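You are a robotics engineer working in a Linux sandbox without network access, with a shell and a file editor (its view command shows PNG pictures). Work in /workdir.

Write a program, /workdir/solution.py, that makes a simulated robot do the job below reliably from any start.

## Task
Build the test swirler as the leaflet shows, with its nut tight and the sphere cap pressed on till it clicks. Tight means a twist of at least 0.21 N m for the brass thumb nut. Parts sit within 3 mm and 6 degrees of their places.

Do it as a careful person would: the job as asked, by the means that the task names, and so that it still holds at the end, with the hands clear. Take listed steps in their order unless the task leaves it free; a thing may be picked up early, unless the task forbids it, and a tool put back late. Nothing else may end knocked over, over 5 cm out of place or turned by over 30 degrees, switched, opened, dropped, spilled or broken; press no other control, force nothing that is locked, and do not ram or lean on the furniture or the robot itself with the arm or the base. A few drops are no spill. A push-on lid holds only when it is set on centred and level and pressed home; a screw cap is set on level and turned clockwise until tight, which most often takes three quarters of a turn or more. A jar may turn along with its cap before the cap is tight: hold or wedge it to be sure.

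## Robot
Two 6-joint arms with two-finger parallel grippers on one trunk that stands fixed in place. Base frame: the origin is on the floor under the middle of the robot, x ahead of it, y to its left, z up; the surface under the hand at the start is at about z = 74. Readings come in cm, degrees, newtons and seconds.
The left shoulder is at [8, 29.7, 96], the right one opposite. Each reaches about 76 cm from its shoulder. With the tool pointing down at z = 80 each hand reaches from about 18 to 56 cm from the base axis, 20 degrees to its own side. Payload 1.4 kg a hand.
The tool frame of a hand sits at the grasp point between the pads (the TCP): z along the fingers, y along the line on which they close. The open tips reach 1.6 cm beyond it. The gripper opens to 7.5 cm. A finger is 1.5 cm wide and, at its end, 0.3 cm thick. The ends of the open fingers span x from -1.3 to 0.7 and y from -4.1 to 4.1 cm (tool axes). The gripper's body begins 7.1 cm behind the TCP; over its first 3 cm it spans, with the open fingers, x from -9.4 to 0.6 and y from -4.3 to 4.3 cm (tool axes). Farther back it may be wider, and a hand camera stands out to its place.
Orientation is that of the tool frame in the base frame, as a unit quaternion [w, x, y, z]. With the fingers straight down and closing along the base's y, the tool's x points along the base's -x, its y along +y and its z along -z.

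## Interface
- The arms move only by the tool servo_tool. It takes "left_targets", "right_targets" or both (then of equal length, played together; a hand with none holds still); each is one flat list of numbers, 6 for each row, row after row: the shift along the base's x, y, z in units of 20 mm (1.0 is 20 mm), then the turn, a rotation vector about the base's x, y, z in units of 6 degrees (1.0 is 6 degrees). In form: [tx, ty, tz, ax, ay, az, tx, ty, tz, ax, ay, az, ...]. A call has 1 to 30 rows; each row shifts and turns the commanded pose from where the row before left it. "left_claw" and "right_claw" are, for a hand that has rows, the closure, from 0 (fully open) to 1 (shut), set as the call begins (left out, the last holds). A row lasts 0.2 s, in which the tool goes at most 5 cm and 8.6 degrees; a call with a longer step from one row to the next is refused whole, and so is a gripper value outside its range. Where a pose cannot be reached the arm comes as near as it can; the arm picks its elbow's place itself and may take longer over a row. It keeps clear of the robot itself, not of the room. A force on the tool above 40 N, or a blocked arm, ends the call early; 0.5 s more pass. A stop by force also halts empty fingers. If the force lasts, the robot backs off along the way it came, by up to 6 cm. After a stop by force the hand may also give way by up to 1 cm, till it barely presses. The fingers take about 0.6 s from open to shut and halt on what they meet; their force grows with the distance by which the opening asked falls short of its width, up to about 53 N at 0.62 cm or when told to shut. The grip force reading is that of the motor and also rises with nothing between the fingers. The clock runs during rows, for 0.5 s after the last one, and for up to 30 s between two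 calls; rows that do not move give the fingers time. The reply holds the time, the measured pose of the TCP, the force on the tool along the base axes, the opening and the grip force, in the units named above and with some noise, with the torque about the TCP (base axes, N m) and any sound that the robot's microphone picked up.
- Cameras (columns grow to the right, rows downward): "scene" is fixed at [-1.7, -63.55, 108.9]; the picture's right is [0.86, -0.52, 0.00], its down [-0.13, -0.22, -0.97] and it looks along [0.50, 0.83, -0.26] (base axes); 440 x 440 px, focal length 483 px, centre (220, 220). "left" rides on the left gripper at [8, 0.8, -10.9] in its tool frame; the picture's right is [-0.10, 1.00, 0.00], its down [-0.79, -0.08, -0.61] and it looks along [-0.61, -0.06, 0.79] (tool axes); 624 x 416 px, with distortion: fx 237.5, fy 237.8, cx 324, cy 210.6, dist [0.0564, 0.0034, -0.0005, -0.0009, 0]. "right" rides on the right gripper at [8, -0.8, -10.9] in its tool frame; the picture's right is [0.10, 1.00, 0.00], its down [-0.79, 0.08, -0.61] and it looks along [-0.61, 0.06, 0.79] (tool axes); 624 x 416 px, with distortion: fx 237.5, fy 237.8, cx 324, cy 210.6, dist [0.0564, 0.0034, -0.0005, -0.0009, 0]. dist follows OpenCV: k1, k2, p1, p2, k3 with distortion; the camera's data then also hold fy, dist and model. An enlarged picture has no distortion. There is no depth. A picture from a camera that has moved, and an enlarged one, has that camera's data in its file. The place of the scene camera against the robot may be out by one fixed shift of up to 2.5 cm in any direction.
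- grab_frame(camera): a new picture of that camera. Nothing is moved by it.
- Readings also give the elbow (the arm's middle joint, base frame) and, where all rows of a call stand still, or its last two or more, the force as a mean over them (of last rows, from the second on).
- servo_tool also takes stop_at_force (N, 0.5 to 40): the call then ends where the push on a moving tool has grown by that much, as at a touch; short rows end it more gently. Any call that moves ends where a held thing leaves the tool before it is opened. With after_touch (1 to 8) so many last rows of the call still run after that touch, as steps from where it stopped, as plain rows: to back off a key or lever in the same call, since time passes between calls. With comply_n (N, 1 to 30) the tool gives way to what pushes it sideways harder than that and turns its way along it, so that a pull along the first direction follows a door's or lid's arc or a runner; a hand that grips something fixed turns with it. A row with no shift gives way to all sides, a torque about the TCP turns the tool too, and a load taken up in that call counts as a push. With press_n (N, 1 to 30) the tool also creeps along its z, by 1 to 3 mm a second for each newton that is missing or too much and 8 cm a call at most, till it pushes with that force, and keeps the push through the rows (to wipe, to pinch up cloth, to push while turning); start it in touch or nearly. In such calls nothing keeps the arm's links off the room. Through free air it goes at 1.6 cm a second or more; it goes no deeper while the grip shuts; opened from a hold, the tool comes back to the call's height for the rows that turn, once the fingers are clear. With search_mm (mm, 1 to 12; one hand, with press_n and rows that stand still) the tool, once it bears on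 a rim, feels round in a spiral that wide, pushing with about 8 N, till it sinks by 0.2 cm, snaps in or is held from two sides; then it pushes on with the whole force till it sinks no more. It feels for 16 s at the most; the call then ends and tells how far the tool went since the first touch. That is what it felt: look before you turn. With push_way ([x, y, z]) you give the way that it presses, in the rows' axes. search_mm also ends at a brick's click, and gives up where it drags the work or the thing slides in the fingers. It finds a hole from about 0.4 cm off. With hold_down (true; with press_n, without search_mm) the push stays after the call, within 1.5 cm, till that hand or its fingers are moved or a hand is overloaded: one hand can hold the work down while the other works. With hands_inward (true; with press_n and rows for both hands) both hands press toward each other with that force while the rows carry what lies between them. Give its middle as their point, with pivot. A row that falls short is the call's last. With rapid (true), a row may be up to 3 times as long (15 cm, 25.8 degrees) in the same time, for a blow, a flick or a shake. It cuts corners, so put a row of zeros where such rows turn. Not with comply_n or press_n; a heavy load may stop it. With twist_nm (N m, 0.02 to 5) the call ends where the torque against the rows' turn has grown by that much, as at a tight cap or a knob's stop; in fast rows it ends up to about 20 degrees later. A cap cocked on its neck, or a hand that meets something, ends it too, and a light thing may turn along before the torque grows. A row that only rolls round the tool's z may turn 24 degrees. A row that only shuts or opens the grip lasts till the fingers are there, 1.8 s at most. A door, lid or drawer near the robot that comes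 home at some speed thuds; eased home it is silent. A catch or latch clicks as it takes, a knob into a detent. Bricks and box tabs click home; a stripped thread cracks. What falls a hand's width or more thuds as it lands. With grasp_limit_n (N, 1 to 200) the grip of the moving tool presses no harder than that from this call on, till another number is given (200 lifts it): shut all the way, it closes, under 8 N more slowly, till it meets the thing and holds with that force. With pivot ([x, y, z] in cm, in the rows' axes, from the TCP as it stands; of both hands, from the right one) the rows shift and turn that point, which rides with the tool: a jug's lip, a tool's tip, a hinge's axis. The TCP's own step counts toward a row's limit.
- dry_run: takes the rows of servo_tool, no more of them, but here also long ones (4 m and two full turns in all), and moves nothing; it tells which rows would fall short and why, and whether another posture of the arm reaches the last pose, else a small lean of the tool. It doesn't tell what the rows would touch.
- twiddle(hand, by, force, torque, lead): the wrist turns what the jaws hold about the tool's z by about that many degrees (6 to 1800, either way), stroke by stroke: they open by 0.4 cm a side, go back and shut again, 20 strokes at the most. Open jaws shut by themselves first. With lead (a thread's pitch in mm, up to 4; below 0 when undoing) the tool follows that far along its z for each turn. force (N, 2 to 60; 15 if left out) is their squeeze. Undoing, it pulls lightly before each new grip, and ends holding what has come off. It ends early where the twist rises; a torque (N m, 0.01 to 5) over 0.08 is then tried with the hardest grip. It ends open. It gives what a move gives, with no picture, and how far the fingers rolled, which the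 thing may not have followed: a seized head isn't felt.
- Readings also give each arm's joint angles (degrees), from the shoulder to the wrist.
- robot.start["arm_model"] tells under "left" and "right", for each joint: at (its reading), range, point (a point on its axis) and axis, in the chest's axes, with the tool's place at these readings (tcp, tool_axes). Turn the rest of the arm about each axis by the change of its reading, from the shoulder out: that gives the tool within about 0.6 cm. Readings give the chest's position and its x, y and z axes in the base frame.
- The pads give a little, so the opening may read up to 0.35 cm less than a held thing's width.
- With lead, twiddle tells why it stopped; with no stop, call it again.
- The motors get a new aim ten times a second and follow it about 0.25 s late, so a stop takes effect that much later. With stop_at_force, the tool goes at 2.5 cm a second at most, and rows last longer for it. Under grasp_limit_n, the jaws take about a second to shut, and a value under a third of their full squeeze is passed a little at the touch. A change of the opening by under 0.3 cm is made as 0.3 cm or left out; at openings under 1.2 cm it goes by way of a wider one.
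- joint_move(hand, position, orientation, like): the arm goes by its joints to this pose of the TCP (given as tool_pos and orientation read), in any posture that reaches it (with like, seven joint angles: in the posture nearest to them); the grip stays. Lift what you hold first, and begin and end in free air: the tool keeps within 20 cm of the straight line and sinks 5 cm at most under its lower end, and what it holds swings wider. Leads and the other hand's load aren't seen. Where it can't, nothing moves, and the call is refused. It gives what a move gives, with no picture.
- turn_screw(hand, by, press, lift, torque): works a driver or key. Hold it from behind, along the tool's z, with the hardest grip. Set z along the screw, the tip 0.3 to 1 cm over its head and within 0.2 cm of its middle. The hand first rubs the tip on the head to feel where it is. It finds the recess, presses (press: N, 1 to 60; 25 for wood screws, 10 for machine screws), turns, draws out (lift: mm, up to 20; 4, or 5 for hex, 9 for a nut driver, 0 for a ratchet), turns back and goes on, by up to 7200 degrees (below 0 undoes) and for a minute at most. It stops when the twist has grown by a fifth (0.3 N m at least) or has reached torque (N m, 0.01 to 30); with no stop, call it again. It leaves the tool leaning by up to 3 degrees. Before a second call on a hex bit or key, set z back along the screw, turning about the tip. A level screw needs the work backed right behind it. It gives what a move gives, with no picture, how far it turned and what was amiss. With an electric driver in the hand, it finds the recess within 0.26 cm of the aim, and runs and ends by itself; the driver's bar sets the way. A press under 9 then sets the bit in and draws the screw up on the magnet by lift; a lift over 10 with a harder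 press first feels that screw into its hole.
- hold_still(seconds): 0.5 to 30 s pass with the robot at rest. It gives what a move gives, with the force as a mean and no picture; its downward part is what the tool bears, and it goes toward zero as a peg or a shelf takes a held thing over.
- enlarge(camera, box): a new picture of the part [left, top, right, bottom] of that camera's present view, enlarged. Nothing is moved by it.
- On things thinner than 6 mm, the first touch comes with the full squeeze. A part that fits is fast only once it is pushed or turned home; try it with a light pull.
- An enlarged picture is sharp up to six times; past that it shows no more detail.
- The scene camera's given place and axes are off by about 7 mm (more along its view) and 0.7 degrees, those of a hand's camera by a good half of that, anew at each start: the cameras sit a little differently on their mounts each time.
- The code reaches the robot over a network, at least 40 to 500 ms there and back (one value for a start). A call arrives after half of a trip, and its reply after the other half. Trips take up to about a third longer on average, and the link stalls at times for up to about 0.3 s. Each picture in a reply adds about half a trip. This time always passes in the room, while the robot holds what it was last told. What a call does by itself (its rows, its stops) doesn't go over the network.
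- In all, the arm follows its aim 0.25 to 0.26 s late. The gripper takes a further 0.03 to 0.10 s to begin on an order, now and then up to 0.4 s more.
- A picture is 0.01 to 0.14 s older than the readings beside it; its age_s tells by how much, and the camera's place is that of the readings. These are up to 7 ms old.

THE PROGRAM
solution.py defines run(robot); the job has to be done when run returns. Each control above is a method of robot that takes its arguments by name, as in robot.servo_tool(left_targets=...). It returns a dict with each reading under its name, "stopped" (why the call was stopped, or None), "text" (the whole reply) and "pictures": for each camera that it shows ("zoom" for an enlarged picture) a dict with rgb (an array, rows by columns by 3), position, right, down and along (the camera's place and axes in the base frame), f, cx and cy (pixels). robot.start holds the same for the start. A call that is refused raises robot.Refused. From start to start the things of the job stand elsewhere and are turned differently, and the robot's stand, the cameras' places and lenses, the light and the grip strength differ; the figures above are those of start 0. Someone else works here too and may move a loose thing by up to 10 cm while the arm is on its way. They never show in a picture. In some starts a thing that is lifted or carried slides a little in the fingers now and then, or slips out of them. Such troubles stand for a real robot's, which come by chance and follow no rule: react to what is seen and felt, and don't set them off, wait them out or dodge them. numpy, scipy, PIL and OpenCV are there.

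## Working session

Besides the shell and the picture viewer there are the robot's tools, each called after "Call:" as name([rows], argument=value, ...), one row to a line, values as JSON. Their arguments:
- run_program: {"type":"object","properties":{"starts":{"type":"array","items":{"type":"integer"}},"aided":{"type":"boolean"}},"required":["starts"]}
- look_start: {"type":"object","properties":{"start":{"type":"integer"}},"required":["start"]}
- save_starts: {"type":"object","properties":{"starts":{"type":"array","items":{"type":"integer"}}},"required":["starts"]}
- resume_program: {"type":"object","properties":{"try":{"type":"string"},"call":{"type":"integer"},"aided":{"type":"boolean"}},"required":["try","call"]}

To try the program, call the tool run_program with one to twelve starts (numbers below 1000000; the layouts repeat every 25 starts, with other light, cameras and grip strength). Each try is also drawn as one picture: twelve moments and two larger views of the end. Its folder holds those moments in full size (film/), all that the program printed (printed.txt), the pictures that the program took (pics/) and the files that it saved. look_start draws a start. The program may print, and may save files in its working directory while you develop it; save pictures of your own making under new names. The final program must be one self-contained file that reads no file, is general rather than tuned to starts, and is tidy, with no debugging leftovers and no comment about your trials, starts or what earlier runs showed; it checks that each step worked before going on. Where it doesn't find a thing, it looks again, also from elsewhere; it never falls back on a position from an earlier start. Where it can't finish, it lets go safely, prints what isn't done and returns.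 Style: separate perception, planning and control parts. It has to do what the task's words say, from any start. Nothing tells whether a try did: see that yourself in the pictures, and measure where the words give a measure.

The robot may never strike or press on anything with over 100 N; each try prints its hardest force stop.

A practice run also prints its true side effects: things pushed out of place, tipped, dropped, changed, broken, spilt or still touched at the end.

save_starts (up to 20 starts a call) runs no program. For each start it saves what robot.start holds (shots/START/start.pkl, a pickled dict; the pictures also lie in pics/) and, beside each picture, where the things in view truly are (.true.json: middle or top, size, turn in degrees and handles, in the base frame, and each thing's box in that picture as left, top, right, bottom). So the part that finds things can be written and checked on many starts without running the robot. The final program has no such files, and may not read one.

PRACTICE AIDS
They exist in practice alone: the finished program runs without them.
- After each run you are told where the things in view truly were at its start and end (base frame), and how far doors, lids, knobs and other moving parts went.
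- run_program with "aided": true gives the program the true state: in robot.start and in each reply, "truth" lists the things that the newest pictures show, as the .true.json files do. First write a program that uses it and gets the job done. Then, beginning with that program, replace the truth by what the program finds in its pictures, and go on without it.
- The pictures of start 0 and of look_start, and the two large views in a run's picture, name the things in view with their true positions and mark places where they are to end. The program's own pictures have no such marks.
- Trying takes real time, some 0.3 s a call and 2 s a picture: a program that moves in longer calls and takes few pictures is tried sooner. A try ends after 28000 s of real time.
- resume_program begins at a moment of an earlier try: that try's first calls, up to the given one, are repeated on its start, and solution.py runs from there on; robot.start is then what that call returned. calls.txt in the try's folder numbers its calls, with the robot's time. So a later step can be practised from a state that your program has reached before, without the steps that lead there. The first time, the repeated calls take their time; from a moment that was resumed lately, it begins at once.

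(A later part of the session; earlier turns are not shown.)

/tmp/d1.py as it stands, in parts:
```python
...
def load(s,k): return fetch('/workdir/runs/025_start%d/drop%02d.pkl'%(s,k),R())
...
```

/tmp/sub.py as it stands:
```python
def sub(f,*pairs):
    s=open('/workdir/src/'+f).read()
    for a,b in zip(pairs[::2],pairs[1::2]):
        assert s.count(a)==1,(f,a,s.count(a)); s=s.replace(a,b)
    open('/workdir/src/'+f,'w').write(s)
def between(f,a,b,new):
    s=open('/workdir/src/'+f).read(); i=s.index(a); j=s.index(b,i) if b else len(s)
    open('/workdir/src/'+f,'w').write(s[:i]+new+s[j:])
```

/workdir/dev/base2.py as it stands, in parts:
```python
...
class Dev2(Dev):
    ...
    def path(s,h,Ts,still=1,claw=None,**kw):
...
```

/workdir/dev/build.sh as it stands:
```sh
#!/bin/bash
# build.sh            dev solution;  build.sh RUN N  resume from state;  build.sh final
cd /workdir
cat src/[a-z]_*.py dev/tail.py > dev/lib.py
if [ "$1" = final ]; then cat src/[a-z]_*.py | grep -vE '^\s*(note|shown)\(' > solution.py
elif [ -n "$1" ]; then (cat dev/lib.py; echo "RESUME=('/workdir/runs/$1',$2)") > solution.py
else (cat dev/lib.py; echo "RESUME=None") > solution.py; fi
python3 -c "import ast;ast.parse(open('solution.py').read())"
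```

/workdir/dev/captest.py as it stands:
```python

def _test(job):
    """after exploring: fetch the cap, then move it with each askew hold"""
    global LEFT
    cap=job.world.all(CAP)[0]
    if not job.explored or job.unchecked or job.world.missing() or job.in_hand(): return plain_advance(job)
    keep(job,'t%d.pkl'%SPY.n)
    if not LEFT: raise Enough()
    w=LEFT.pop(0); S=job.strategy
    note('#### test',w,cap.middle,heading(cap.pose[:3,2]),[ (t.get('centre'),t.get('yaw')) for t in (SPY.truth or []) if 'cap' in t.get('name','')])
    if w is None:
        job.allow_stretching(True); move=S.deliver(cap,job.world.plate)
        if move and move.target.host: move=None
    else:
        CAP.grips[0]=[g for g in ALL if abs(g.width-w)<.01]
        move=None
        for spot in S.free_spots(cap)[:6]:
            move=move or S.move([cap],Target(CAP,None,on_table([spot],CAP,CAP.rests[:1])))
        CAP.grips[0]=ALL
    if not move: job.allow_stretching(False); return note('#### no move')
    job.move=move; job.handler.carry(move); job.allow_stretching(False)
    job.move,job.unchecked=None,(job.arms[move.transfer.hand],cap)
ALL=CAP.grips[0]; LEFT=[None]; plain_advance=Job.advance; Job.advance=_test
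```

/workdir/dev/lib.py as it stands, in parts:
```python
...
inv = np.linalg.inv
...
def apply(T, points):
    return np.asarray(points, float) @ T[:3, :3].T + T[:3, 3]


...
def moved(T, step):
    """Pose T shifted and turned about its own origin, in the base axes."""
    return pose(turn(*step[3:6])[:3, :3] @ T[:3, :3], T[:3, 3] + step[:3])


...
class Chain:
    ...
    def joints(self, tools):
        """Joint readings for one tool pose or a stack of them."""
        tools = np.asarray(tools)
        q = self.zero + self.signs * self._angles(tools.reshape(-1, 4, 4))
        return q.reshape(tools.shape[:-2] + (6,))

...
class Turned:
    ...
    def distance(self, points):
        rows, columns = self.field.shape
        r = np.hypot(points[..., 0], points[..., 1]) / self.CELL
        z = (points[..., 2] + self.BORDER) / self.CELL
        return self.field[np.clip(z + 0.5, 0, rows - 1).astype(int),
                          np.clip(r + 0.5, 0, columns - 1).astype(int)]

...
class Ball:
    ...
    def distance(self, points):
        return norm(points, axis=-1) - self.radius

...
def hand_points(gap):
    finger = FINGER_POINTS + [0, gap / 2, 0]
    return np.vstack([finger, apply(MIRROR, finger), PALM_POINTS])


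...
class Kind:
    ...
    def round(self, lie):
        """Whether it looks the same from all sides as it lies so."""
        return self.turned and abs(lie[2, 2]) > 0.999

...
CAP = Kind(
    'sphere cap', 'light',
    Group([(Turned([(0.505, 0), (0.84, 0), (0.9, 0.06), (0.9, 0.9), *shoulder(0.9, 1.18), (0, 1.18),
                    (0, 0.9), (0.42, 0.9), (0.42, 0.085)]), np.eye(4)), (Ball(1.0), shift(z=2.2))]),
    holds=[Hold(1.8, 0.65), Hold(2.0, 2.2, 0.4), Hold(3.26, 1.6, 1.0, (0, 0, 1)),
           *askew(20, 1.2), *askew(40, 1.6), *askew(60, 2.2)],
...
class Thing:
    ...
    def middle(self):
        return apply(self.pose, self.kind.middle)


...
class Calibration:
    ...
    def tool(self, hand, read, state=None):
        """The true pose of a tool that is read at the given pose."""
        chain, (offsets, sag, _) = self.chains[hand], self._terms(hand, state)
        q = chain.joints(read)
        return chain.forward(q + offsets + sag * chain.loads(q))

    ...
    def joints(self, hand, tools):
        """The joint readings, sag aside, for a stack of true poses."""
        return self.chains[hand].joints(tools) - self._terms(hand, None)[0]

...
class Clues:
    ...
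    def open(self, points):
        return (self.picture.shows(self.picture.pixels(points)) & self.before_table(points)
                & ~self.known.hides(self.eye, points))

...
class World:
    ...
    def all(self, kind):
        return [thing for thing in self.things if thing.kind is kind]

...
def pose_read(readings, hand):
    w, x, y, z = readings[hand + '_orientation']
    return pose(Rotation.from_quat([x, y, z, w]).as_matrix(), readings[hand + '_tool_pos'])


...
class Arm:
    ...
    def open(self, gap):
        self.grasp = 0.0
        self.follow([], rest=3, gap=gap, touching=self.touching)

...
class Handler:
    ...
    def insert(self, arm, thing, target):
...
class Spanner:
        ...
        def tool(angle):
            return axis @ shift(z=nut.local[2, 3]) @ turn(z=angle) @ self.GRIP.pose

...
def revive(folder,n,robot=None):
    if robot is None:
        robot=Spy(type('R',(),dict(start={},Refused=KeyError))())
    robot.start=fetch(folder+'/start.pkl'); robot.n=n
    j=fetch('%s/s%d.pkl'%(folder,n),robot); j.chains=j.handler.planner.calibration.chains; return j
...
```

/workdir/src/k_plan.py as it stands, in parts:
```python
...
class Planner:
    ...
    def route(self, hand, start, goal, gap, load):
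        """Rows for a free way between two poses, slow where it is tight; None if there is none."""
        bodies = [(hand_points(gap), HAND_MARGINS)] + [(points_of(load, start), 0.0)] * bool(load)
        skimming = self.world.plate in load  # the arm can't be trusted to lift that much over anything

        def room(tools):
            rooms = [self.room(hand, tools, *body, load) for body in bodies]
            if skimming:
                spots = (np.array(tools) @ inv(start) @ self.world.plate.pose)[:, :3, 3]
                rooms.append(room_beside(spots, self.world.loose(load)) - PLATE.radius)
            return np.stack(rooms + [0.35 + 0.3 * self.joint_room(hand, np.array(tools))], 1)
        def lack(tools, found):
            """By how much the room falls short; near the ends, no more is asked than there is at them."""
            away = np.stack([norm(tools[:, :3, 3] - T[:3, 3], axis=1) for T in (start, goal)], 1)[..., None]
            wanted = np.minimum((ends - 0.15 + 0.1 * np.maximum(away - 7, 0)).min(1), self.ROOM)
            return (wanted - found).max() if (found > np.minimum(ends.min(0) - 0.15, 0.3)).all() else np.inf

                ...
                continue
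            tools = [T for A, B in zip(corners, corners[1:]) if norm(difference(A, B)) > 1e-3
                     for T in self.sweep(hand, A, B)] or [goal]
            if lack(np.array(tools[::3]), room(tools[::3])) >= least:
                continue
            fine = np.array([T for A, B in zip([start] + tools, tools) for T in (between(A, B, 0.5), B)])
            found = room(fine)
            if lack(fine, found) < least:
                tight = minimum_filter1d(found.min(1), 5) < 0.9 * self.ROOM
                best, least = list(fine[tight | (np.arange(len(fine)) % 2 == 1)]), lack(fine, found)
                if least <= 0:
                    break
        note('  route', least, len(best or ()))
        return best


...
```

Call:
run_program(starts=[24,49,74,99], aided=true)

```text
start 24: the program ran to its end; ended at 297 s after 110 calls; force stops 0; side effects: none; picture: runs/040_start24/film.png
truly, at the start (base frame, cm): swirler back plate middle [61.6, 20.3, 80.8], turned -94.0 degrees; swirler vane middle [42.1, 41.4, 76.5], turned -84.0 degrees; swirler vane middle [42.9, 34.6, 76.5], turned -84.0 degrees; swirler vane middle [45.9, 41.8, 76.5], turned -84.0 degrees; swirler vane middle [46.7, 35.1, 76.5], turned -84.0 degrees; swirler vane middle [49.7, 42.2, 76.5], turned -84.0 degrees; swirler vane middle [50.4, 35.5, 76.5], turned -84.0 degrees; swirler vane middle [53.5, 42.6, 76.5], turned -84.0 degrees; swirler vane middle [54.2, 35.9, 76.5], turned -84.0 degrees; swirler vane middle [57.3, 43.1, 76.5], turned -84.0 degrees; swirler hub middle [56.0, 2.9, 76.7], turned 103.0 degrees; swirler shroud middle [60.6, -10.8, 76.0], turned -100.0 degrees; neck plug middle [48.9, 24.3, 75.1], turned -164.0 degrees; clamp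 collar middle [44.1, -7.7, 74.4], turned 68.0 degrees; brass thumb nut middle [43.1, 4.4, 74.7], turned -78.0 degrees; sphere cap middle [68.2, 4.1, 75.0], turned -95.0 degrees
truly, at the end (base frame, cm): swirler back plate middle [61.6, 20.3, 80.8], turned -94.0 degrees; swirler vane middle [45.9, 41.8, 76.5], turned -84.0 degrees; swirler vane middle [46.7, 35.1, 76.5], turned -84.0 degrees; swirler vane middle [49.7, 42.2, 76.5], turned -84.0 degrees; swirler vane middle [50.4, 35.5, 76.5], turned -84.0 degrees; swirler vane middle [53.5, 42.6, 76.5], turned -84.0 degrees; swirler vane middle [54.2, 35.9, 76.5], turned -84.0 degrees; swirler vane middle [57.3, 43.1, 76.5], turned -84.0 degrees; swirler hub middle [56.0, 2.9, 76.7], turned 103.0 degrees; swirler shroud middle [60.6, -10.8, 76.0], turned -100.0 degrees; neck plug middle [48.9, 24.3, 75.1], turned -164.0 degrees; clamp collar middle [44.1, -7.7, 74.4], turned 68.0 degrees; brass thumb nut middle [43.1, 4.4, 74.7], turned -78.0 degrees; sphere cap middle [35.8, 11.2, 75.0], turned -31.0 degrees; strap clamp middle [42.8, -40.7, 74.5], turned -90.0 degrees; vane holder middle [50.1, 38.8, 74.7], turned -84.0 degrees

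start 49: the program ran to its end; ended at 282 s after 111 calls; force stops 0; side effects: none; picture: runs/040_start49/film.png
truly, at the start (base frame, cm): swirler back plate middle [61.6, 20.3, 80.8], turned -94.0 degrees; swirler vane middle [42.1, 41.4, 76.5], turned -84.0 degrees; swirler vane middle [42.9, 34.7, 76.5], turned -84.0 degrees; swirler vane middle [45.9, 41.8, 76.5], turned -84.0 degrees; swirler vane middle [46.7, 35.1, 76.5], turned -84.0 degrees; swirler vane middle [49.7, 42.2, 76.5], turned -84.0 degrees; swirler vane middle [50.4, 35.5, 76.5], turned -84.0 degrees; swirler vane middle [53.5, 42.7, 76.5], turned -84.0 degrees; swirler vane middle [54.2, 35.9, 76.5], turned -84.0 degrees; swirler vane middle [57.2, 43.1, 76.5], turned -84.0 degrees; swirler hub middle [56.0, 2.9, 76.7], turned 103.0 degrees; swirler shroud middle [60.6, -10.7, 76.0], turned -100.0 degrees; neck plug middle [48.9, 24.3, 75.1], turned -164.0 degrees; clamp collar middle [44.1, -7.7, 74.4], turned 68.0 degrees; brass thumb nut middle [43.1, 4.4, 74.7], turned -78.0 degrees; sphere cap middle [68.2, 4.1, 75.0], turned -95.0 degrees
truly, at the end (base frame, cm): swirler back plate middle [61.6, 20.3, 80.8], turned -94.0 degrees; swirler vane middle [42.1, 41.4, 76.5], turned -84.0 degrees; swirler vane middle [42.9, 34.7, 76.5], turned -84.0 degrees; swirler vane middle [45.9, 41.8, 76.5], turned -84.0 degrees; swirler vane middle [46.7, 35.1, 76.5], turned -84.0 degrees; swirler vane middle [49.7, 42.2, 76.5], turned -84.0 degrees; swirler vane middle [50.4, 35.5, 76.5], turned -84.0 degrees; swirler vane middle [53.5, 42.7, 76.5], turned -84.0 degrees; swirler vane middle [54.2, 35.9, 76.5], turned -84.0 degrees; swirler vane middle [57.2, 43.1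, 76.5], turned -84.0 degrees; swirler hub middle [56.0, 2.9, 76.7], turned 103.0 degrees; swirler shroud middle [60.6, -10.7, 76.0], turned -100.0 degrees; neck plug middle [48.9, 24.3, 75.1], turned -164.0 degrees; clamp collar middle [44.1, -7.7, 74.4], turned 68.0 degrees; brass thumb nut middle [43.1, 4.4, 74.7], turned -78.0 degrees; sphere cap middle [39.9, -21.5, 75.0], turned -108.0 degrees

start 74: the program ran to its end; ended at 279 s after 110 calls; force stops 0; side effects: none; picture: runs/040_start74/film.png
truly, at the start (base frame, cm): swirler back plate middle [61.6, 20.3, 80.8], turned -94.0 degrees; swirler vane middle [42.1, 41.4, 76.5], turned -84.0 degrees; swirler vane middle [42.9, 34.6, 76.5], turned -84.0 degrees; swirler vane middle [45.9, 41.8, 76.5], turned -84.0 degrees; swirler vane middle [46.7, 35.1, 76.5], turned -84.0 degrees; swirler vane middle [49.7, 42.2, 76.5], turned -84.0 degrees; swirler vane middle [50.4, 35.5, 76.5], turned -84.0 degrees; swirler vane middle [53.5, 42.6, 76.5], turned -84.0 degrees; swirler vane middle [54.2, 35.9, 76.5], turned -84.0 degrees; swirler vane middle [57.3, 43.1, 76.5], turned -84.0 degrees; swirler hub middle [56.0, 2.9, 76.7], turned 103.0 degrees; swirler shroud middle [60.6, -10.8, 76.0], turned -100.0 degrees; neck plug middle [48.9, 24.3, 75.1], turned -164.0 degrees; clamp collar middle [44.1, -7.7, 74.4], turned 68.0 degrees; brass thumb nut middle [43.1, 4.4, 74.7], turned -78.0 degrees; sphere cap middle [68.2, 4.1, 75.0], turned -95.0 degrees
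truly, at the end (base frame, cm): swirler back plate middle [61.6, 20.3, 80.8], turned -94.0 degrees; swirler vane middle [42.1, 41.4, 76.5], turned -84.0 degrees; swirler vane middle [42.9, 34.6, 76.5], turned -84.0 degrees; swirler vane middle [45.9, 41.8, 76.5], turned -84.0 degrees; swirler vane middle [46.7, 35.1, 76.5], turned -84.0 degrees; swirler vane middle [49.7, 42.2, 76.5], turned -84.0 degrees; swirler vane middle [50.4, 35.5, 76.5], turned -84.0 degrees; swirler vane middle [53.5, 42.6, 76.5], turned -84.0 degrees; swirler vane middle [54.2, 35.9, 76.5], turned -84.0 degrees; swirler vane middle [57.3, 43.1, 76.5], turned -84.0 degrees; swirler hub middle [55.9, 2.9, 76.7], turned 103.0 degrees; swirler shroud middle [60.6, -11.1, 76.0], turned -98.0 degrees; neck plug middle [48.9, 24.3, 75.1], turned -164.0 degrees; clamp collar middle [44.1, -7.7, 74.4], turned 68.0 degrees; sphere cap middle [43.2, -15.4, 75.0], turned -10.0 degrees; rest button middle [49.1, -28.5, 76.3], turned -90.0 degrees

start 99: the program ran to its end; ended at 271 s after 110 calls; force stops 0; side effects: none; picture: runs/040_start99/film.png
truly, at the start (base frame, cm): swirler back plate middle [61.6, 20.3, 80.8], turned -94.0 degrees; swirler vane middle [42.1, 41.4, 76.5], turned -84.0 degrees; swirler vane middle [42.9, 34.6, 76.5], turned -84.0 degrees; swirler vane middle [45.9, 41.8, 76.5], turned -84.0 degrees; swirler vane middle [46.7, 35.1, 76.5], turned -84.0 degrees; swirler vane middle [49.7, 42.2, 76.5], turned -84.0 degrees; swirler vane middle [50.4, 35.5, 76.5], turned -84.0 degrees; swirler vane middle [53.5, 42.6, 76.5], turned -84.0 degrees; swirler vane middle [54.2, 35.9, 76.5], turned -84.0 degrees; swirler vane middle [57.3, 43.1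, 76.5], turned -84.0 degrees; swirler hub middle [56.0, 2.9, 76.7], turned 103.0 degrees; swirler shroud middle [60.6, -10.8, 76.0], turned -100.0 degrees; neck plug middle [48.9, 24.3, 75.1], turned -164.0 degrees; clamp collar middle [44.1, -7.7, 74.4], turned 68.0 degrees; brass thumb nut middle [43.1, 4.4, 74.7], turned -78.0 degrees; sphere cap middle [68.2, 4.1, 75.0], turned -95.0 degrees
truly, at the end (base frame, cm): swirler back plate middle [61.6, 20.3, 80.8], turned -94.0 degrees; swirler vane middle [42.1, 41.4, 76.5], turned -84.0 degrees; swirler vane middle [42.9, 34.6, 76.5], turned -84.0 degrees; swirler vane middle [45.9, 41.8, 76.5], turned -84.0 degrees; swirler vane middle [46.7, 35.1, 76.5], turned -84.0 degrees; swirler vane middle [49.7, 42.2, 76.5], turned -84.0 degrees; swirler vane middle [50.4, 35.5, 76.5], turned -84.0 degrees; swirler vane middle [53.5, 42.6, 76.5], turned -84.0 degrees; swirler vane middle [54.2, 35.9, 76.5], turned -84.0 degrees; swirler vane middle [57.3, 43.1, 76.5], turned -84.0 degrees; swirler hub middle [56.0, 2.9, 76.7], turned 103.0 degrees; swirler shroud middle [60.6, -10.8, 76.0], turned -100.0 degrees; neck plug middle [48.9, 24.3, 75.1], turned -164.0 degrees; clamp collar middle [44.1, -7.7, 74.4], turned 68.0 degrees; sphere cap middle [37.8, 7.0, 75.0], turned -31.0 degrees; strap clamp middle [42.8, -40.7, 74.5], turned -90.0 degrees
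```

```bash
cd /workdir && for s in 24 49 74 99; do echo "== $s"; awk '/#### test/{p=1} p' runs/040_start$s/notes.txt | grep -E "==|route|shut|lifted|down|STOP|fit" | cut -c1-170; done; cat > /tmp/c6.py <<'E'
import sys; sys.path.insert(0,'/workdir/dev')
from plan import *
l=pickle.load(open('/workdir/runs/040_start74/log.pkl','rb'))
for n,name,kw,r in l[88:]:
    t={x['name']:x['centre'] for x in r.get('truth',[]) if 'shroud' in x['name'] or 'hub' in x['name']}
    h='left' if 'left_targets' in kw else 'right' if 'right_targets' in kw else None
    print(n,name,h and (len(kw[h+'_targets'])//6,r[h+'_tool_pos'],r[h+'_ft_force']),h,t)
E
python3 /tmp/c6.py
```

```text
== 24
96 == sphere cap [68.51 1.79 74.97] left cost 3.80 w 3.36 lean 48.00 73.47 to [35.20 8.62 74.90 -45.40 78.63 47.51]
97   route -0.62 14
99   fit sphere cap 0.67 [0.21 -0.12 0.10 -0.08 0.01 0.19]
103 shut sphere cap 3.20 3.36 [0.06 -0.01 0.14] [0.20 -0.04 0.14 -0.23 -0.69 -0.06]
104 lifted [-0.22 0.16 2.33 0.34 1.03 -0.12] [0.7, 0.3, -0.3]
104   route -0.08 19
107 down [-0.06 -0.12 0.02 0.27 -0.34 0.33] [0.1, 0.2, 3.7]
110   fit sphere cap 0.69 [0.09 -0.09 0.01 -0.15 0.09 0.32]
== 49
96 == sphere cap [68.58 1.64 74.97] left cost 3.93 w 3.36 lean 48.00 73.47 to [39.00 -24.60 74.90 -67.36 67.36 70.49]
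97   route -0.47 15
99   fit sphere cap 0.66 [0.21 0.14 0.15 -0.13 0.02 -0.10]
104 shut sphere cap 3.18 3.36 [0.03 -0.05 -0.01] [0.02 -0.06 -0.01 -0.20 0.15 0.09]
105 lifted [-0.33 0.17 2.36 0.45 1.04 0.20] [1.8, -0.8, 0.2]
105   route -0.22 22
108 down [0.16 -0.15 0.30 -0.49 -0.57 0.06] [-0.5, 0.1, 1.7]
111   fit sphere cap 0.66 [0.25 -0.08 0.33 -0.32 0.00 0.25]
== 74
96 == sphere cap [68.72 2.13 74.97] left cost 3.91 w 3.36 lean 48.00 73.47 to [43.00 -18.60 74.90 -67.36 67.36 70.49]
97   route -0.29 16
99   fit sphere cap 0.68 [0.23 -0.50 0.20 0.02 -0.00 -0.08]
103 shut sphere cap 3.20 3.36 [0.05 -0.09 0.02] [0.08 -0.08 -0.07 -0.35 -0.38 -0.02]
104 lifted [-0.35 0.06 2.48 0.53 1.02 -0.00] [1.3, -0.1, -0.4]
104   route -0.06 15
107 down [-0.04 0.04 0.27 0.03 0.14 0.20] [-0.1, 1.0, 2.8]
110   fit sphere cap 0.68 [-0.13 0.11 0.32 -0.33 -0.01 0.95]
== 99
95 == sphere cap [68.51 1.98 74.97] left cost 3.70 w 3.36 lean 48.00 73.47 to [37.20 4.62 74.90 -45.40 78.63 47.51]
96   route -0.24 13
98   fit sphere cap 0.67 [0.22 0.03 0.05 -0.14 0.02 -0.22]
102 shut sphere cap 3.21 3.36 [-0.00 -0.03 -0.17] [0.06 -0.01 -0.11 -0.07 0.16 0.03]
103 lifted [-0.10 0.12 2.66 0.16 0.59 -0.00] [-0.1, 0.1, 0.6]
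103   route -0.14 25
107 down [0.02 -0.06 0.10 -0.08 0.23 -0.18] [-0.3, 1.2, 2.0]
110   fit sphere cap 0.69 [0.17 -0.22 0.02 -0.18 0.10 0.71]
89 servo_tool (14, [23.63, 30.53, 97.97], [1.1, 0.6, 0.5]) left {'swirler hub': [56.0, 2.9, 76.7], 'swirler shroud': [60.6, -10.8, 76.0]}
90 servo_tool (21, [44.92, -12.68, 93.06], [1.2, -1.1, 0.6]) right {'swirler hub': [56.0, 2.9, 76.7], 'swirler shroud': [60.6, -10.8, 76.0]}
91 enlarge None None {'swirler hub': [56.0, 2.9, 76.7], 'swirler shroud': [60.6, -10.8, 76.0]}
92 servo_tool (21, [23.81, -38.91, 98.01], [1.8, -1.4, 1.4]) right {'swirler hub': [56.0, 2.9, 76.7], 'swirler shroud': [60.6, -10.8, 76.0]}
93 servo_tool (17, [40.02, 11.79, 91.92], [1.1, -0.1, 0.5]) left {'swirler hub': [56.0, 2.9, 76.7], 'swirler shroud': [60.6, -10.8, 76.0]}
94 enlarge None None {'swirler hub': [56.0, 2.9, 76.7], 'swirler shroud': [60.6, -10.8, 76.0]}
95 servo_tool (12, [54.76, 11.62, 94.4], [-1.5, -0.5, 0.3]) left {'swirler hub': [56.0, 2.9, 76.7], 'swirler shroud': [60.6, -10.8, 76.0]}
96 enlarge None None {'swirler hub': [56.0, 2.9, 76.7], 'swirler shroud': [60.6, -10.8, 76.0]}
97 servo_tool (8, [54.89, 11.64, 94.37], [0.3, 0.8, 0.7]) left {'swirler hub': [56.0, 2.9, 76.7], 'swirler shroud': [60.6, -10.8, 76.0]}
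98 servo_tool (23, [68.24, 4.99, 78.54], [-2.7, 1.1, 1.5]) left {'swirler hub': [56.0, 2.9, 76.7], 'swirler shroud': [60.6, -10.8, 76.0]}
99 enlarge None None {'swirler hub': [56.0, 2.9, 76.7], 'swirler shroud': [60.6, -10.8, 76.0]}
100 servo_tool (9, [68.08, 4.42, 77.94], [0.0, 0.7, 0.9]) left {'swirler hub': [56.0, 2.9, 76.7], 'swirler shroud': [60.6, -10.8, 76.0]}
101 servo_tool (12, [67.95, 4.36, 75.76], [-0.2, 0.0, -0.9]) left {'swirler hub': [56.0, 2.9, 76.7], 'swirler shroud': [60.6, -10.8, 76.0]}
102 servo_tool (9, [67.99, 4.34, 75.08], [0.5, 0.3, -0.4]) left {'swirler hub': [56.0, 2.9, 76.7], 'swirler shroud': [60.6, -10.8, 76.0]}
103 servo_tool (11, [68.03, 4.35, 74.99], [-2.6, 0.9, 0.3]) left {'swirler hub': [56.0, 2.9, 76.7], 'swirler shroud': [60.6, -10.8, 76.0]}
104 servo_tool (13, [67.63, 4.39, 77.58], [1.3, -0.1, -0.4]) left {'swirler hub': [56.0, 2.9, 76.7], 'swirler shroud': [60.6, -10.8, 76.0]}
105 servo_tool (22, [43.32, -14.49, 78.45], [0.3, -0.4, 0.2]) left {'swirler hub': [55.9, 2.9, 76.7], 'swirler shroud': [60.6, -11.1, 76.0]}
106 servo_tool (12, [43.17, -14.55, 76.75], [-1.7, 0.7, 0.4]) left {'swirler hub': [55.9, 2.9, 76.7], 'swirler shroud': [60.6, -11.1, 76.0]}
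107 servo_tool (14, [43.04, -14.52, 75.51], [-0.1, 1.0, 2.8]) left {'swirler hub': [55.9, 2.9, 76.7], 'swirler shroud': [60.6, -11.1, 76.0]}
108 servo_tool (8, [43.05, -14.67, 75.55], [-0.5, 1.6, 2.5]) left {'swirler hub': [55.9, 2.9, 76.7], 'swirler shroud': [60.6, -11.1, 76.0]}
109 servo_tool (12, [42.92, -14.6, 78.36], [1.1, -0.8, -1.0]) left {'swirler hub': [55.9, 2.9, 76.7], 'swirler shroud': [60.6, -11.1, 76.0]}
110 enlarge None None {'swirler hub': [55.9, 2.9, 76.7], 'swirler shroud': [60.6, -11.1, 76.0]}
```

```bash
cd /workdir && ls runs/040_start74/*.pkl; cat > /tmp/c7.py <<'E'
import sys; sys.path.insert(0,'/workdir/dev')
from plan import *
l={x[0]:x for x in pickle.load(open('/workdir/runs/040_start74/log.pkl','rb'))}
import shutil; shutil.copy('/workdir/runs/040_start74/t96.pkl','/workdir/runs/040_start74/s96.pkl')
j=revive('/workdir/runs/040_start74',96); W=j.world; C=j.handler.planner.calibration
T=pose_read(l[104][3],'left'); rows=np.reshape(l[105][2]['left_targets'],(-1,6))*Arm.ROW_UNITS
cap=W.all(CAP)[0]
for r in rows:
    T=moved(T,r); t=C.tool('left',T); pts=apply(t,hand_points(3.2))
    out=[]
    for th in W.things[2:4]:
        d=th.kind.shape.distance(apply(inv(th.pose),pts)); out.append((round(d.min(),1),hand_points(3.2)[d.argmin()].round(0).tolist()))
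    print(t[:3,3].round(1),C.chains['left'].joints(T).round(),out)
print([(t.kind.name,t.middle.round(1)) for t in W.things[2:4]])
E
python3 /tmp/c7.py
```

```text
runs/040_start74/log.pkl
runs/040_start74/s0.pkl
runs/040_start74/s109.pkl
runs/040_start74/start.pkl
runs/040_start74/t110.pkl
runs/040_start74/t96.pkl
runs/040_start74/views30.pkl
runs/040_start74/views76.pkl
runs/040_start74/views96.pkl
[66.2  0.3 78.5] [24. 78. 33. 25. 89. -2.] [(np.float32(3.0), [-7.0, -4.0, -18.0]), (np.float32(3.5), [1.0, 2.0, 2.0])]
[64.7 -1.3 78.5] [26. 76. 37. 24. 90. -0.] [(np.float32(3.0), [-8.0, -3.0, -20.0]), (np.float32(3.5), [1.0, 2.0, 2.0])]
[63.1 -2.8 78.5] [28. 74. 41. 23. 91.  1.] [(np.float32(3.0), [-0.0, 0.0, -10.0]), (np.float32(2.6), [1.0, -2.0, 2.0])]
[61.4 -4.2 78.5] [30. 72. 45. 22. 92.  3.] [(np.float32(2.9), [1.0, 2.0, -5.0]), (np.float32(1.9), [1.0, -2.0, 2.0])]
[59.6 -5.5 78.5] [32. 69. 50. 21. 94.  4.] [(np.float32(2.3), [1.0, 4.0, -4.0]), (np.float32(1.8), [1.0, -2.0, 2.0])]
[57.7 -6.7 78.5] [34. 67. 54. 20. 95.  5.] [(np.float32(2.5), [1.0, 4.0, -4.0]), (np.float32(1.8), [-1.0, -2.0, 1.0])]
[55.8 -7.7 78.5] [36. 65. 58. 18. 96.  7.] [(np.float32(3.7), [1.0, 4.0, -4.0]), (np.float32(1.8), [1.0, -2.0, 2.0])]
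[53.8 -8.6 78.4] [38. 62. 62. 17. 97.  8.] [(np.float32(3.8), [1.0, 2.0, 2.0]), (np.float32(1.9), [1.0, -2.0, 2.0])]
[53.8 -8.6 78.4] [38. 62. 62. 17. 97.  8.] [(np.float32(3.8), [1.0, 2.0, 2.0]), (np.float32(1.9), [1.0, -2.0, 2.0])]
[ 51.9 -10.1  78.3] [41. 63. 61. 19. 98. 12.] [(np.float32(3.7), [1.0, 2.0, 2.0]), (np.float32(2.2), [1.0, 2.0, 2.0])]
[ 50.1 -11.6  78.3] [ 43.  63.  61.  22. 100.  16.] [(np.float32(3.7), [1.0, 2.0, 2.0]), (np.float32(2.9), [-1.0, 2.0, 2.0])]
[ 48.2 -13.   78.3] [ 45.  63.  60.  24. 101.  20.] [(np.float32(3.7), [1.0, 2.0, 2.0]), (np.float32(3.3), [1.0, 2.0, 2.0])]
[ 46.2 -14.3  78.3] [ 48.  63.  59.  26. 102.  24.] [(np.float32(3.7), [1.0, 2.0, 2.0]), (np.float32(3.3), [1.0, 2.0, 2.0])]
[ 44.3 -15.5  78.3] [ 50.  63.  58.  29. 104.  27.] [(np.float32(3.7), [1.0, 2.0, 2.0]), (np.float32(3.3), [1.0, 2.0, 2.0])]
[ 42.3 -16.7  78.4] [ 52.  63.  57.  31. 105.  31.] [(np.float32(3.7), [1.0, 2.0, 2.0]), (np.float32(3.3), [1.0, 2.0, 2.0])]
[ 42.3 -16.7  78.4] [ 52.  63.  57.  31. 105.  31.] [(np.float32(3.7), [1.0, 2.0, 2.0]), (np.float32(3.3), [1.0, 2.0, 2.0])]
[ 42.3 -16.7  78.4] [ 52.  63.  57.  31. 105.  31.] [(np.float32(3.7), [1.0, 2.0, 2.0]), (np.float32(3.3), [1.0, 2.0, 2.0])]
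[ 42.3 -16.7  78.4] [ 52.  63.  57.  31. 105.  31.] [(np.float32(3.7), [1.0, 2.0, 2.0]), (np.float32(3.3), [1.0, 2.0, 2.0])]
[ 42.3 -16.7  78.4] [ 52.  63.  57.  31. 105.  31.] [(np.float32(3.7), [1.0, 2.0, 2.0]), (np.float32(3.3), [1.0, 2.0, 2.0])]
[ 42.3 -16.7  78.4] [ 52.  63.  57.  31. 105.  31.] [(np.float32(3.7), [1.0, 2.0, 2.0]), (np.float32(3.3), [1.0, 2.0, 2.0])]
[ 42.3 -16.7  78.4] [ 52.  63.  57.  31. 105.  31.] [(np.float32(3.7), [1.0, 2.0, 2.0]), (np.float32(3.3), [1.0, 2.0, 2.0])]
[ 42.3 -16.7  78.4] [ 52.  63.  57.  31. 105.  31.] [(np.float32(3.7), [1.0, 2.0, 2.0]), (np.float32(3.3), [1.0, 2.0, 2.0])]
[('hub', array([56.3,  1. , 76.7])), ('shroud', array([ 60.4, -12.8,  76. ]))]
```

```bash
cd /workdir && python3 - <<'E'
import sys; sys.path.insert(0,'/tmp')
from sub import *
sub('k_plan.py',
'''        """Rows for a free way between two poses, slow where it is tight; None if there is none."""
''',
'''        """Rows for a free way between two poses, slow where it is tight or the arm stretches; None if there is none."""
''',
"""                tight = minimum_filter1d(found.min(1), 5) < 0.9 * self.ROOM
                best, least = list(fine[tight | (np.arange(len(fine)) % 2 == 1)]), lack(fine, found)
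""",
"""                slow = (minimum_filter1d(found.min(1), 5) < 0.9 * self.ROOM) | self.calibration.chains[hand].stretching
                best, least = list(fine[slow | (np.arange(len(fine)) % 2 == 1)]), lack(fine, found)
""")
E
dev/build.sh 040_start74 96; cat dev/captest.py >> solution.py
```

```text
(no output)
```

Call:
resume_program(try="040_start74", call=96, aided=true)

```text
start 74: the program ran to its end; ended at 281 s after 16 calls; force stops 0; side effects: none; picture: runs/041_start74/film.png
truly, at the start (base frame, cm): swirler back plate middle [61.6, 20.3, 80.8], turned -94.0 degrees; swirler vane middle [42.1, 41.4, 76.5], turned -84.0 degrees; swirler vane middle [42.9, 34.6, 76.5], turned -84.0 degrees; swirler vane middle [45.9, 41.8, 76.5], turned -84.0 degrees; swirler vane middle [46.7, 35.1, 76.5], turned -84.0 degrees; swirler vane middle [49.7, 42.2, 76.5], turned -84.0 degrees; swirler vane middle [50.4, 35.5, 76.5], turned -84.0 degrees; swirler vane middle [53.5, 42.6, 76.5], turned -84.0 degrees; swirler vane middle [54.2, 35.9, 76.5], turned -84.0 degrees; swirler vane middle [57.3, 43.1, 76.5], turned -84.0 degrees; swirler hub middle [56.0, 2.9, 76.7], turned 103.0 degrees; swirler shroud middle [60.6, -10.8, 76.0], turned -100.0 degrees; neck plug middle [48.9, 24.3, 75.1], turned -164.0 degrees; clamp collar middle [44.1, -7.7, 74.4], turned 68.0 degrees; brass thumb nut middle [43.1, 4.4, 74.7], turned -78.0 degrees; sphere cap middle [68.2, 4.1, 75.0], turned -95.0 degrees
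truly, at the end (base frame, cm): swirler back plate middle [61.6, 20.3, 80.8], turned -94.0 degrees; swirler vane middle [42.1, 41.4, 76.5], turned -84.0 degrees; swirler vane middle [42.9, 34.6, 76.5], turned -84.0 degrees; swirler vane middle [45.9, 41.8, 76.5], turned -84.0 degrees; swirler vane middle [46.7, 35.1, 76.5], turned -84.0 degrees; swirler vane middle [49.7, 42.2, 76.5], turned -84.0 degrees; swirler vane middle [50.4, 35.5, 76.5], turned -84.0 degrees; swirler vane middle [53.5, 42.6, 76.5], turned -84.0 degrees; swirler vane middle [54.2, 35.9, 76.5], turned -84.0 degrees; swirler vane middle [57.3, 43.1, 76.5], turned -84.0 degrees; swirler hub middle [56.0, 2.9, 76.7], turned 103.0 degrees; swirler shroud middle [60.6, -10.8, 76.0], turned -100.0 degrees; neck plug middle [48.9, 24.3, 75.1], turned -164.0 degrees; clamp collar middle [44.1, -7.7, 74.4], turned 68.0 degrees; brass thumb nut middle [43.1, 4.4, 74.7], turned -78.0 degrees; sphere cap middle [43.4, -15.6, 75.0], turned -10.0 degrees
```

```bash
cd /workdir && awk 'length>120{print FILENAME": "FNR}' src/*.py; python3 - <<'E'
import sys; sys.path.insert(0,'/tmp')
from sub import *
sub('k_plan.py',
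'"""Rows for a free way between two poses, slow where it is tight or the arm stretches; None if there is none."""',
'"""Rows for a free way between two poses, slow where it is tight or at a stretch; None if there is none."""')
E
dev/build.sh final; awk 'length>120{print FILENAME": "FNR}' solution.py; diff bak/solution_final_037.py solution.py; rm -rf bak/src_042; cp -r src bak/src_042; cp solution.py bak/solution_final_042.py; python3 -c "import solution; print('ok')"
```

```text
114a115
>         self.stretching = False  # whether the elbow may be all but straight
165c166,167
<         return np.nan_to_num(np.min([room, angles[..., 2] - 20, 5 * self._body_room(angles)], 0), nan=-90.0)
---
>         elbow = angles[..., 2] - (8 if self.stretching else 20)
>         return np.nan_to_num(np.min([room, elbow, 5 * self._body_room(angles)], 0), nan=-90.0)
509c511
< Hold = namedtuple('Hold', 'width height cost across', defaults=[0, (0, 1, 0)])  # a place for the pads
---
> Hold = namedtuple('Hold', 'width height cost across tilts', defaults=[0, (0, 1, 0), TILTS])  # a place for the pads
543c545,546
<         for hold, side, tilt in itertools.product(holds, (0, 180)[:1 + (lean(lie) % 180 > 1)], TILTS):
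---
>         sides = (0, 180)[:1 + (lean(lie) % 180 > 1)]
>         for hold, side, tilt in [(hold, side, tilt) for hold in holds for side in sides for tilt in hold.tilts]:
599a603,609
> def askew(angle, cost):
>     """Holds that fetch the lying cap from afar, by its ball and its rim; at a wide angle they only turn it."""
>     along, aside = np.cos(np.radians(angle)), np.sin(np.radians(angle))
>     width = 1 + 2.2 * along + 0.85 * aside
>     return [Hold(width, 2.2 - (width / 2 - 1) / along, cost, (0, side * aside, along), (42, 48)) for side in (1, -1)]
> 
> 
650c660,661
<     holds=[Hold(1.8, 0.65), Hold(2.0, 2.2, 0.4), Hold(3.26, 1.6, 1.0, (0, 0, 1))],
---
>     holds=[Hold(1.8, 0.65), Hold(2.0, 2.2, 0.4), Hold(3.26, 1.6, 1.0, (0, 0, 1)),
>            *askew(20, 1.2), *askew(40, 1.6), *askew(60, 2.2)],
1865a1877,1884
>     def drawn_in(self, hand, tool):
>         """A grip for which the arm has to stretch, drawn back along the pads to spare the elbow."""
>         chain = self.calibration.chains[hand]
>         inward = np.r_[unit(chain.base - tool[:2, 3]), 0]
>         back = unit(inward - tool[:3, 1] * (inward @ tool[:3, 1]))
>         options = np.array([shift(*back * way) @ tool for way in (0, 0.1, 0.2, 0.3, 0.4)])
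>         return options[np.argmax(np.minimum(self.joint_room(hand, options), 10))] if chain.stretching else tool
> 
1891c1910
<         """Rows for a free way between two poses, slow where it is tight; None if there is none."""
---
>         """Rows for a free way between two poses, slow where it is tight or at a stretch; None if there is none."""
1919,1920c1938,1939
<                 tight = minimum_filter1d(found.min(1), 5) < 0.9 * self.ROOM
<                 best, least = list(fine[tight | (np.arange(len(fine)) % 2 == 1)]), lack(fine, found)
---
>                 slow = (minimum_filter1d(found.min(1), 5) < 0.9 * self.ROOM) | self.calibration.chains[hand].stretching
>                 best, least = list(fine[slow | (np.arange(len(fine)) % 2 == 1)]), lack(fine, found)
2237c2256
<         rows += [np.zeros(6)] * rest
---
>         rows += [np.zeros(6)] * (rest + 5 * chain.stretching)  # a straight elbow is slow to come to rest
2357c2376
<         goal = seen @ grip.pose
---
>         goal = self.planner.drawn_in(arm.hand, seen @ grip.pose)
2763c2782
<         chains = {hand: Chain(start['arm_model'][hand], np.array(start['chest position'])) for hand in HANDS}
---
>         self.chains = {hand: Chain(start['arm_model'][hand], np.array(start['chest position'])) for hand in HANDS}
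2765c2784
<         calibration = Calibration(chains, mounts)
---
>         calibration = Calibration(self.chains, mounts)
2809a2829
>             self.allow_stretching(False)
2816a2837,2840
>     def allow_stretching(self, allowed):
>         for chain in self.chains.values():
>             chain.stretching = allowed
> 
2818,2819c2842,2845
<         """With no move left: asks for less room, and then looks at the loose parts anew."""
<         if self.world.leeway < 1.5:
---
>         """With no move left: lets the arms stretch, then asks for less room, then looks at the loose parts anew."""
>         if not self.chains['left'].stretching:
>             self.allow_stretching(True)
>         elif self.world.leeway < 1.5:
2821,2825c2847,2851
<             return
<         for thing in self.strategy.loose(kind):
<             if thing.host is None:
<                 thing.lose()
<         raise Impasse('no grip takes the %s to its place' % kind.name)
---
>         else:
>             for thing in self.strategy.loose(kind):
>                 if thing.host is None:
>                     thing.lose()
>             raise Impasse('no grip takes the %s to its place' % kind.name)
ok
```

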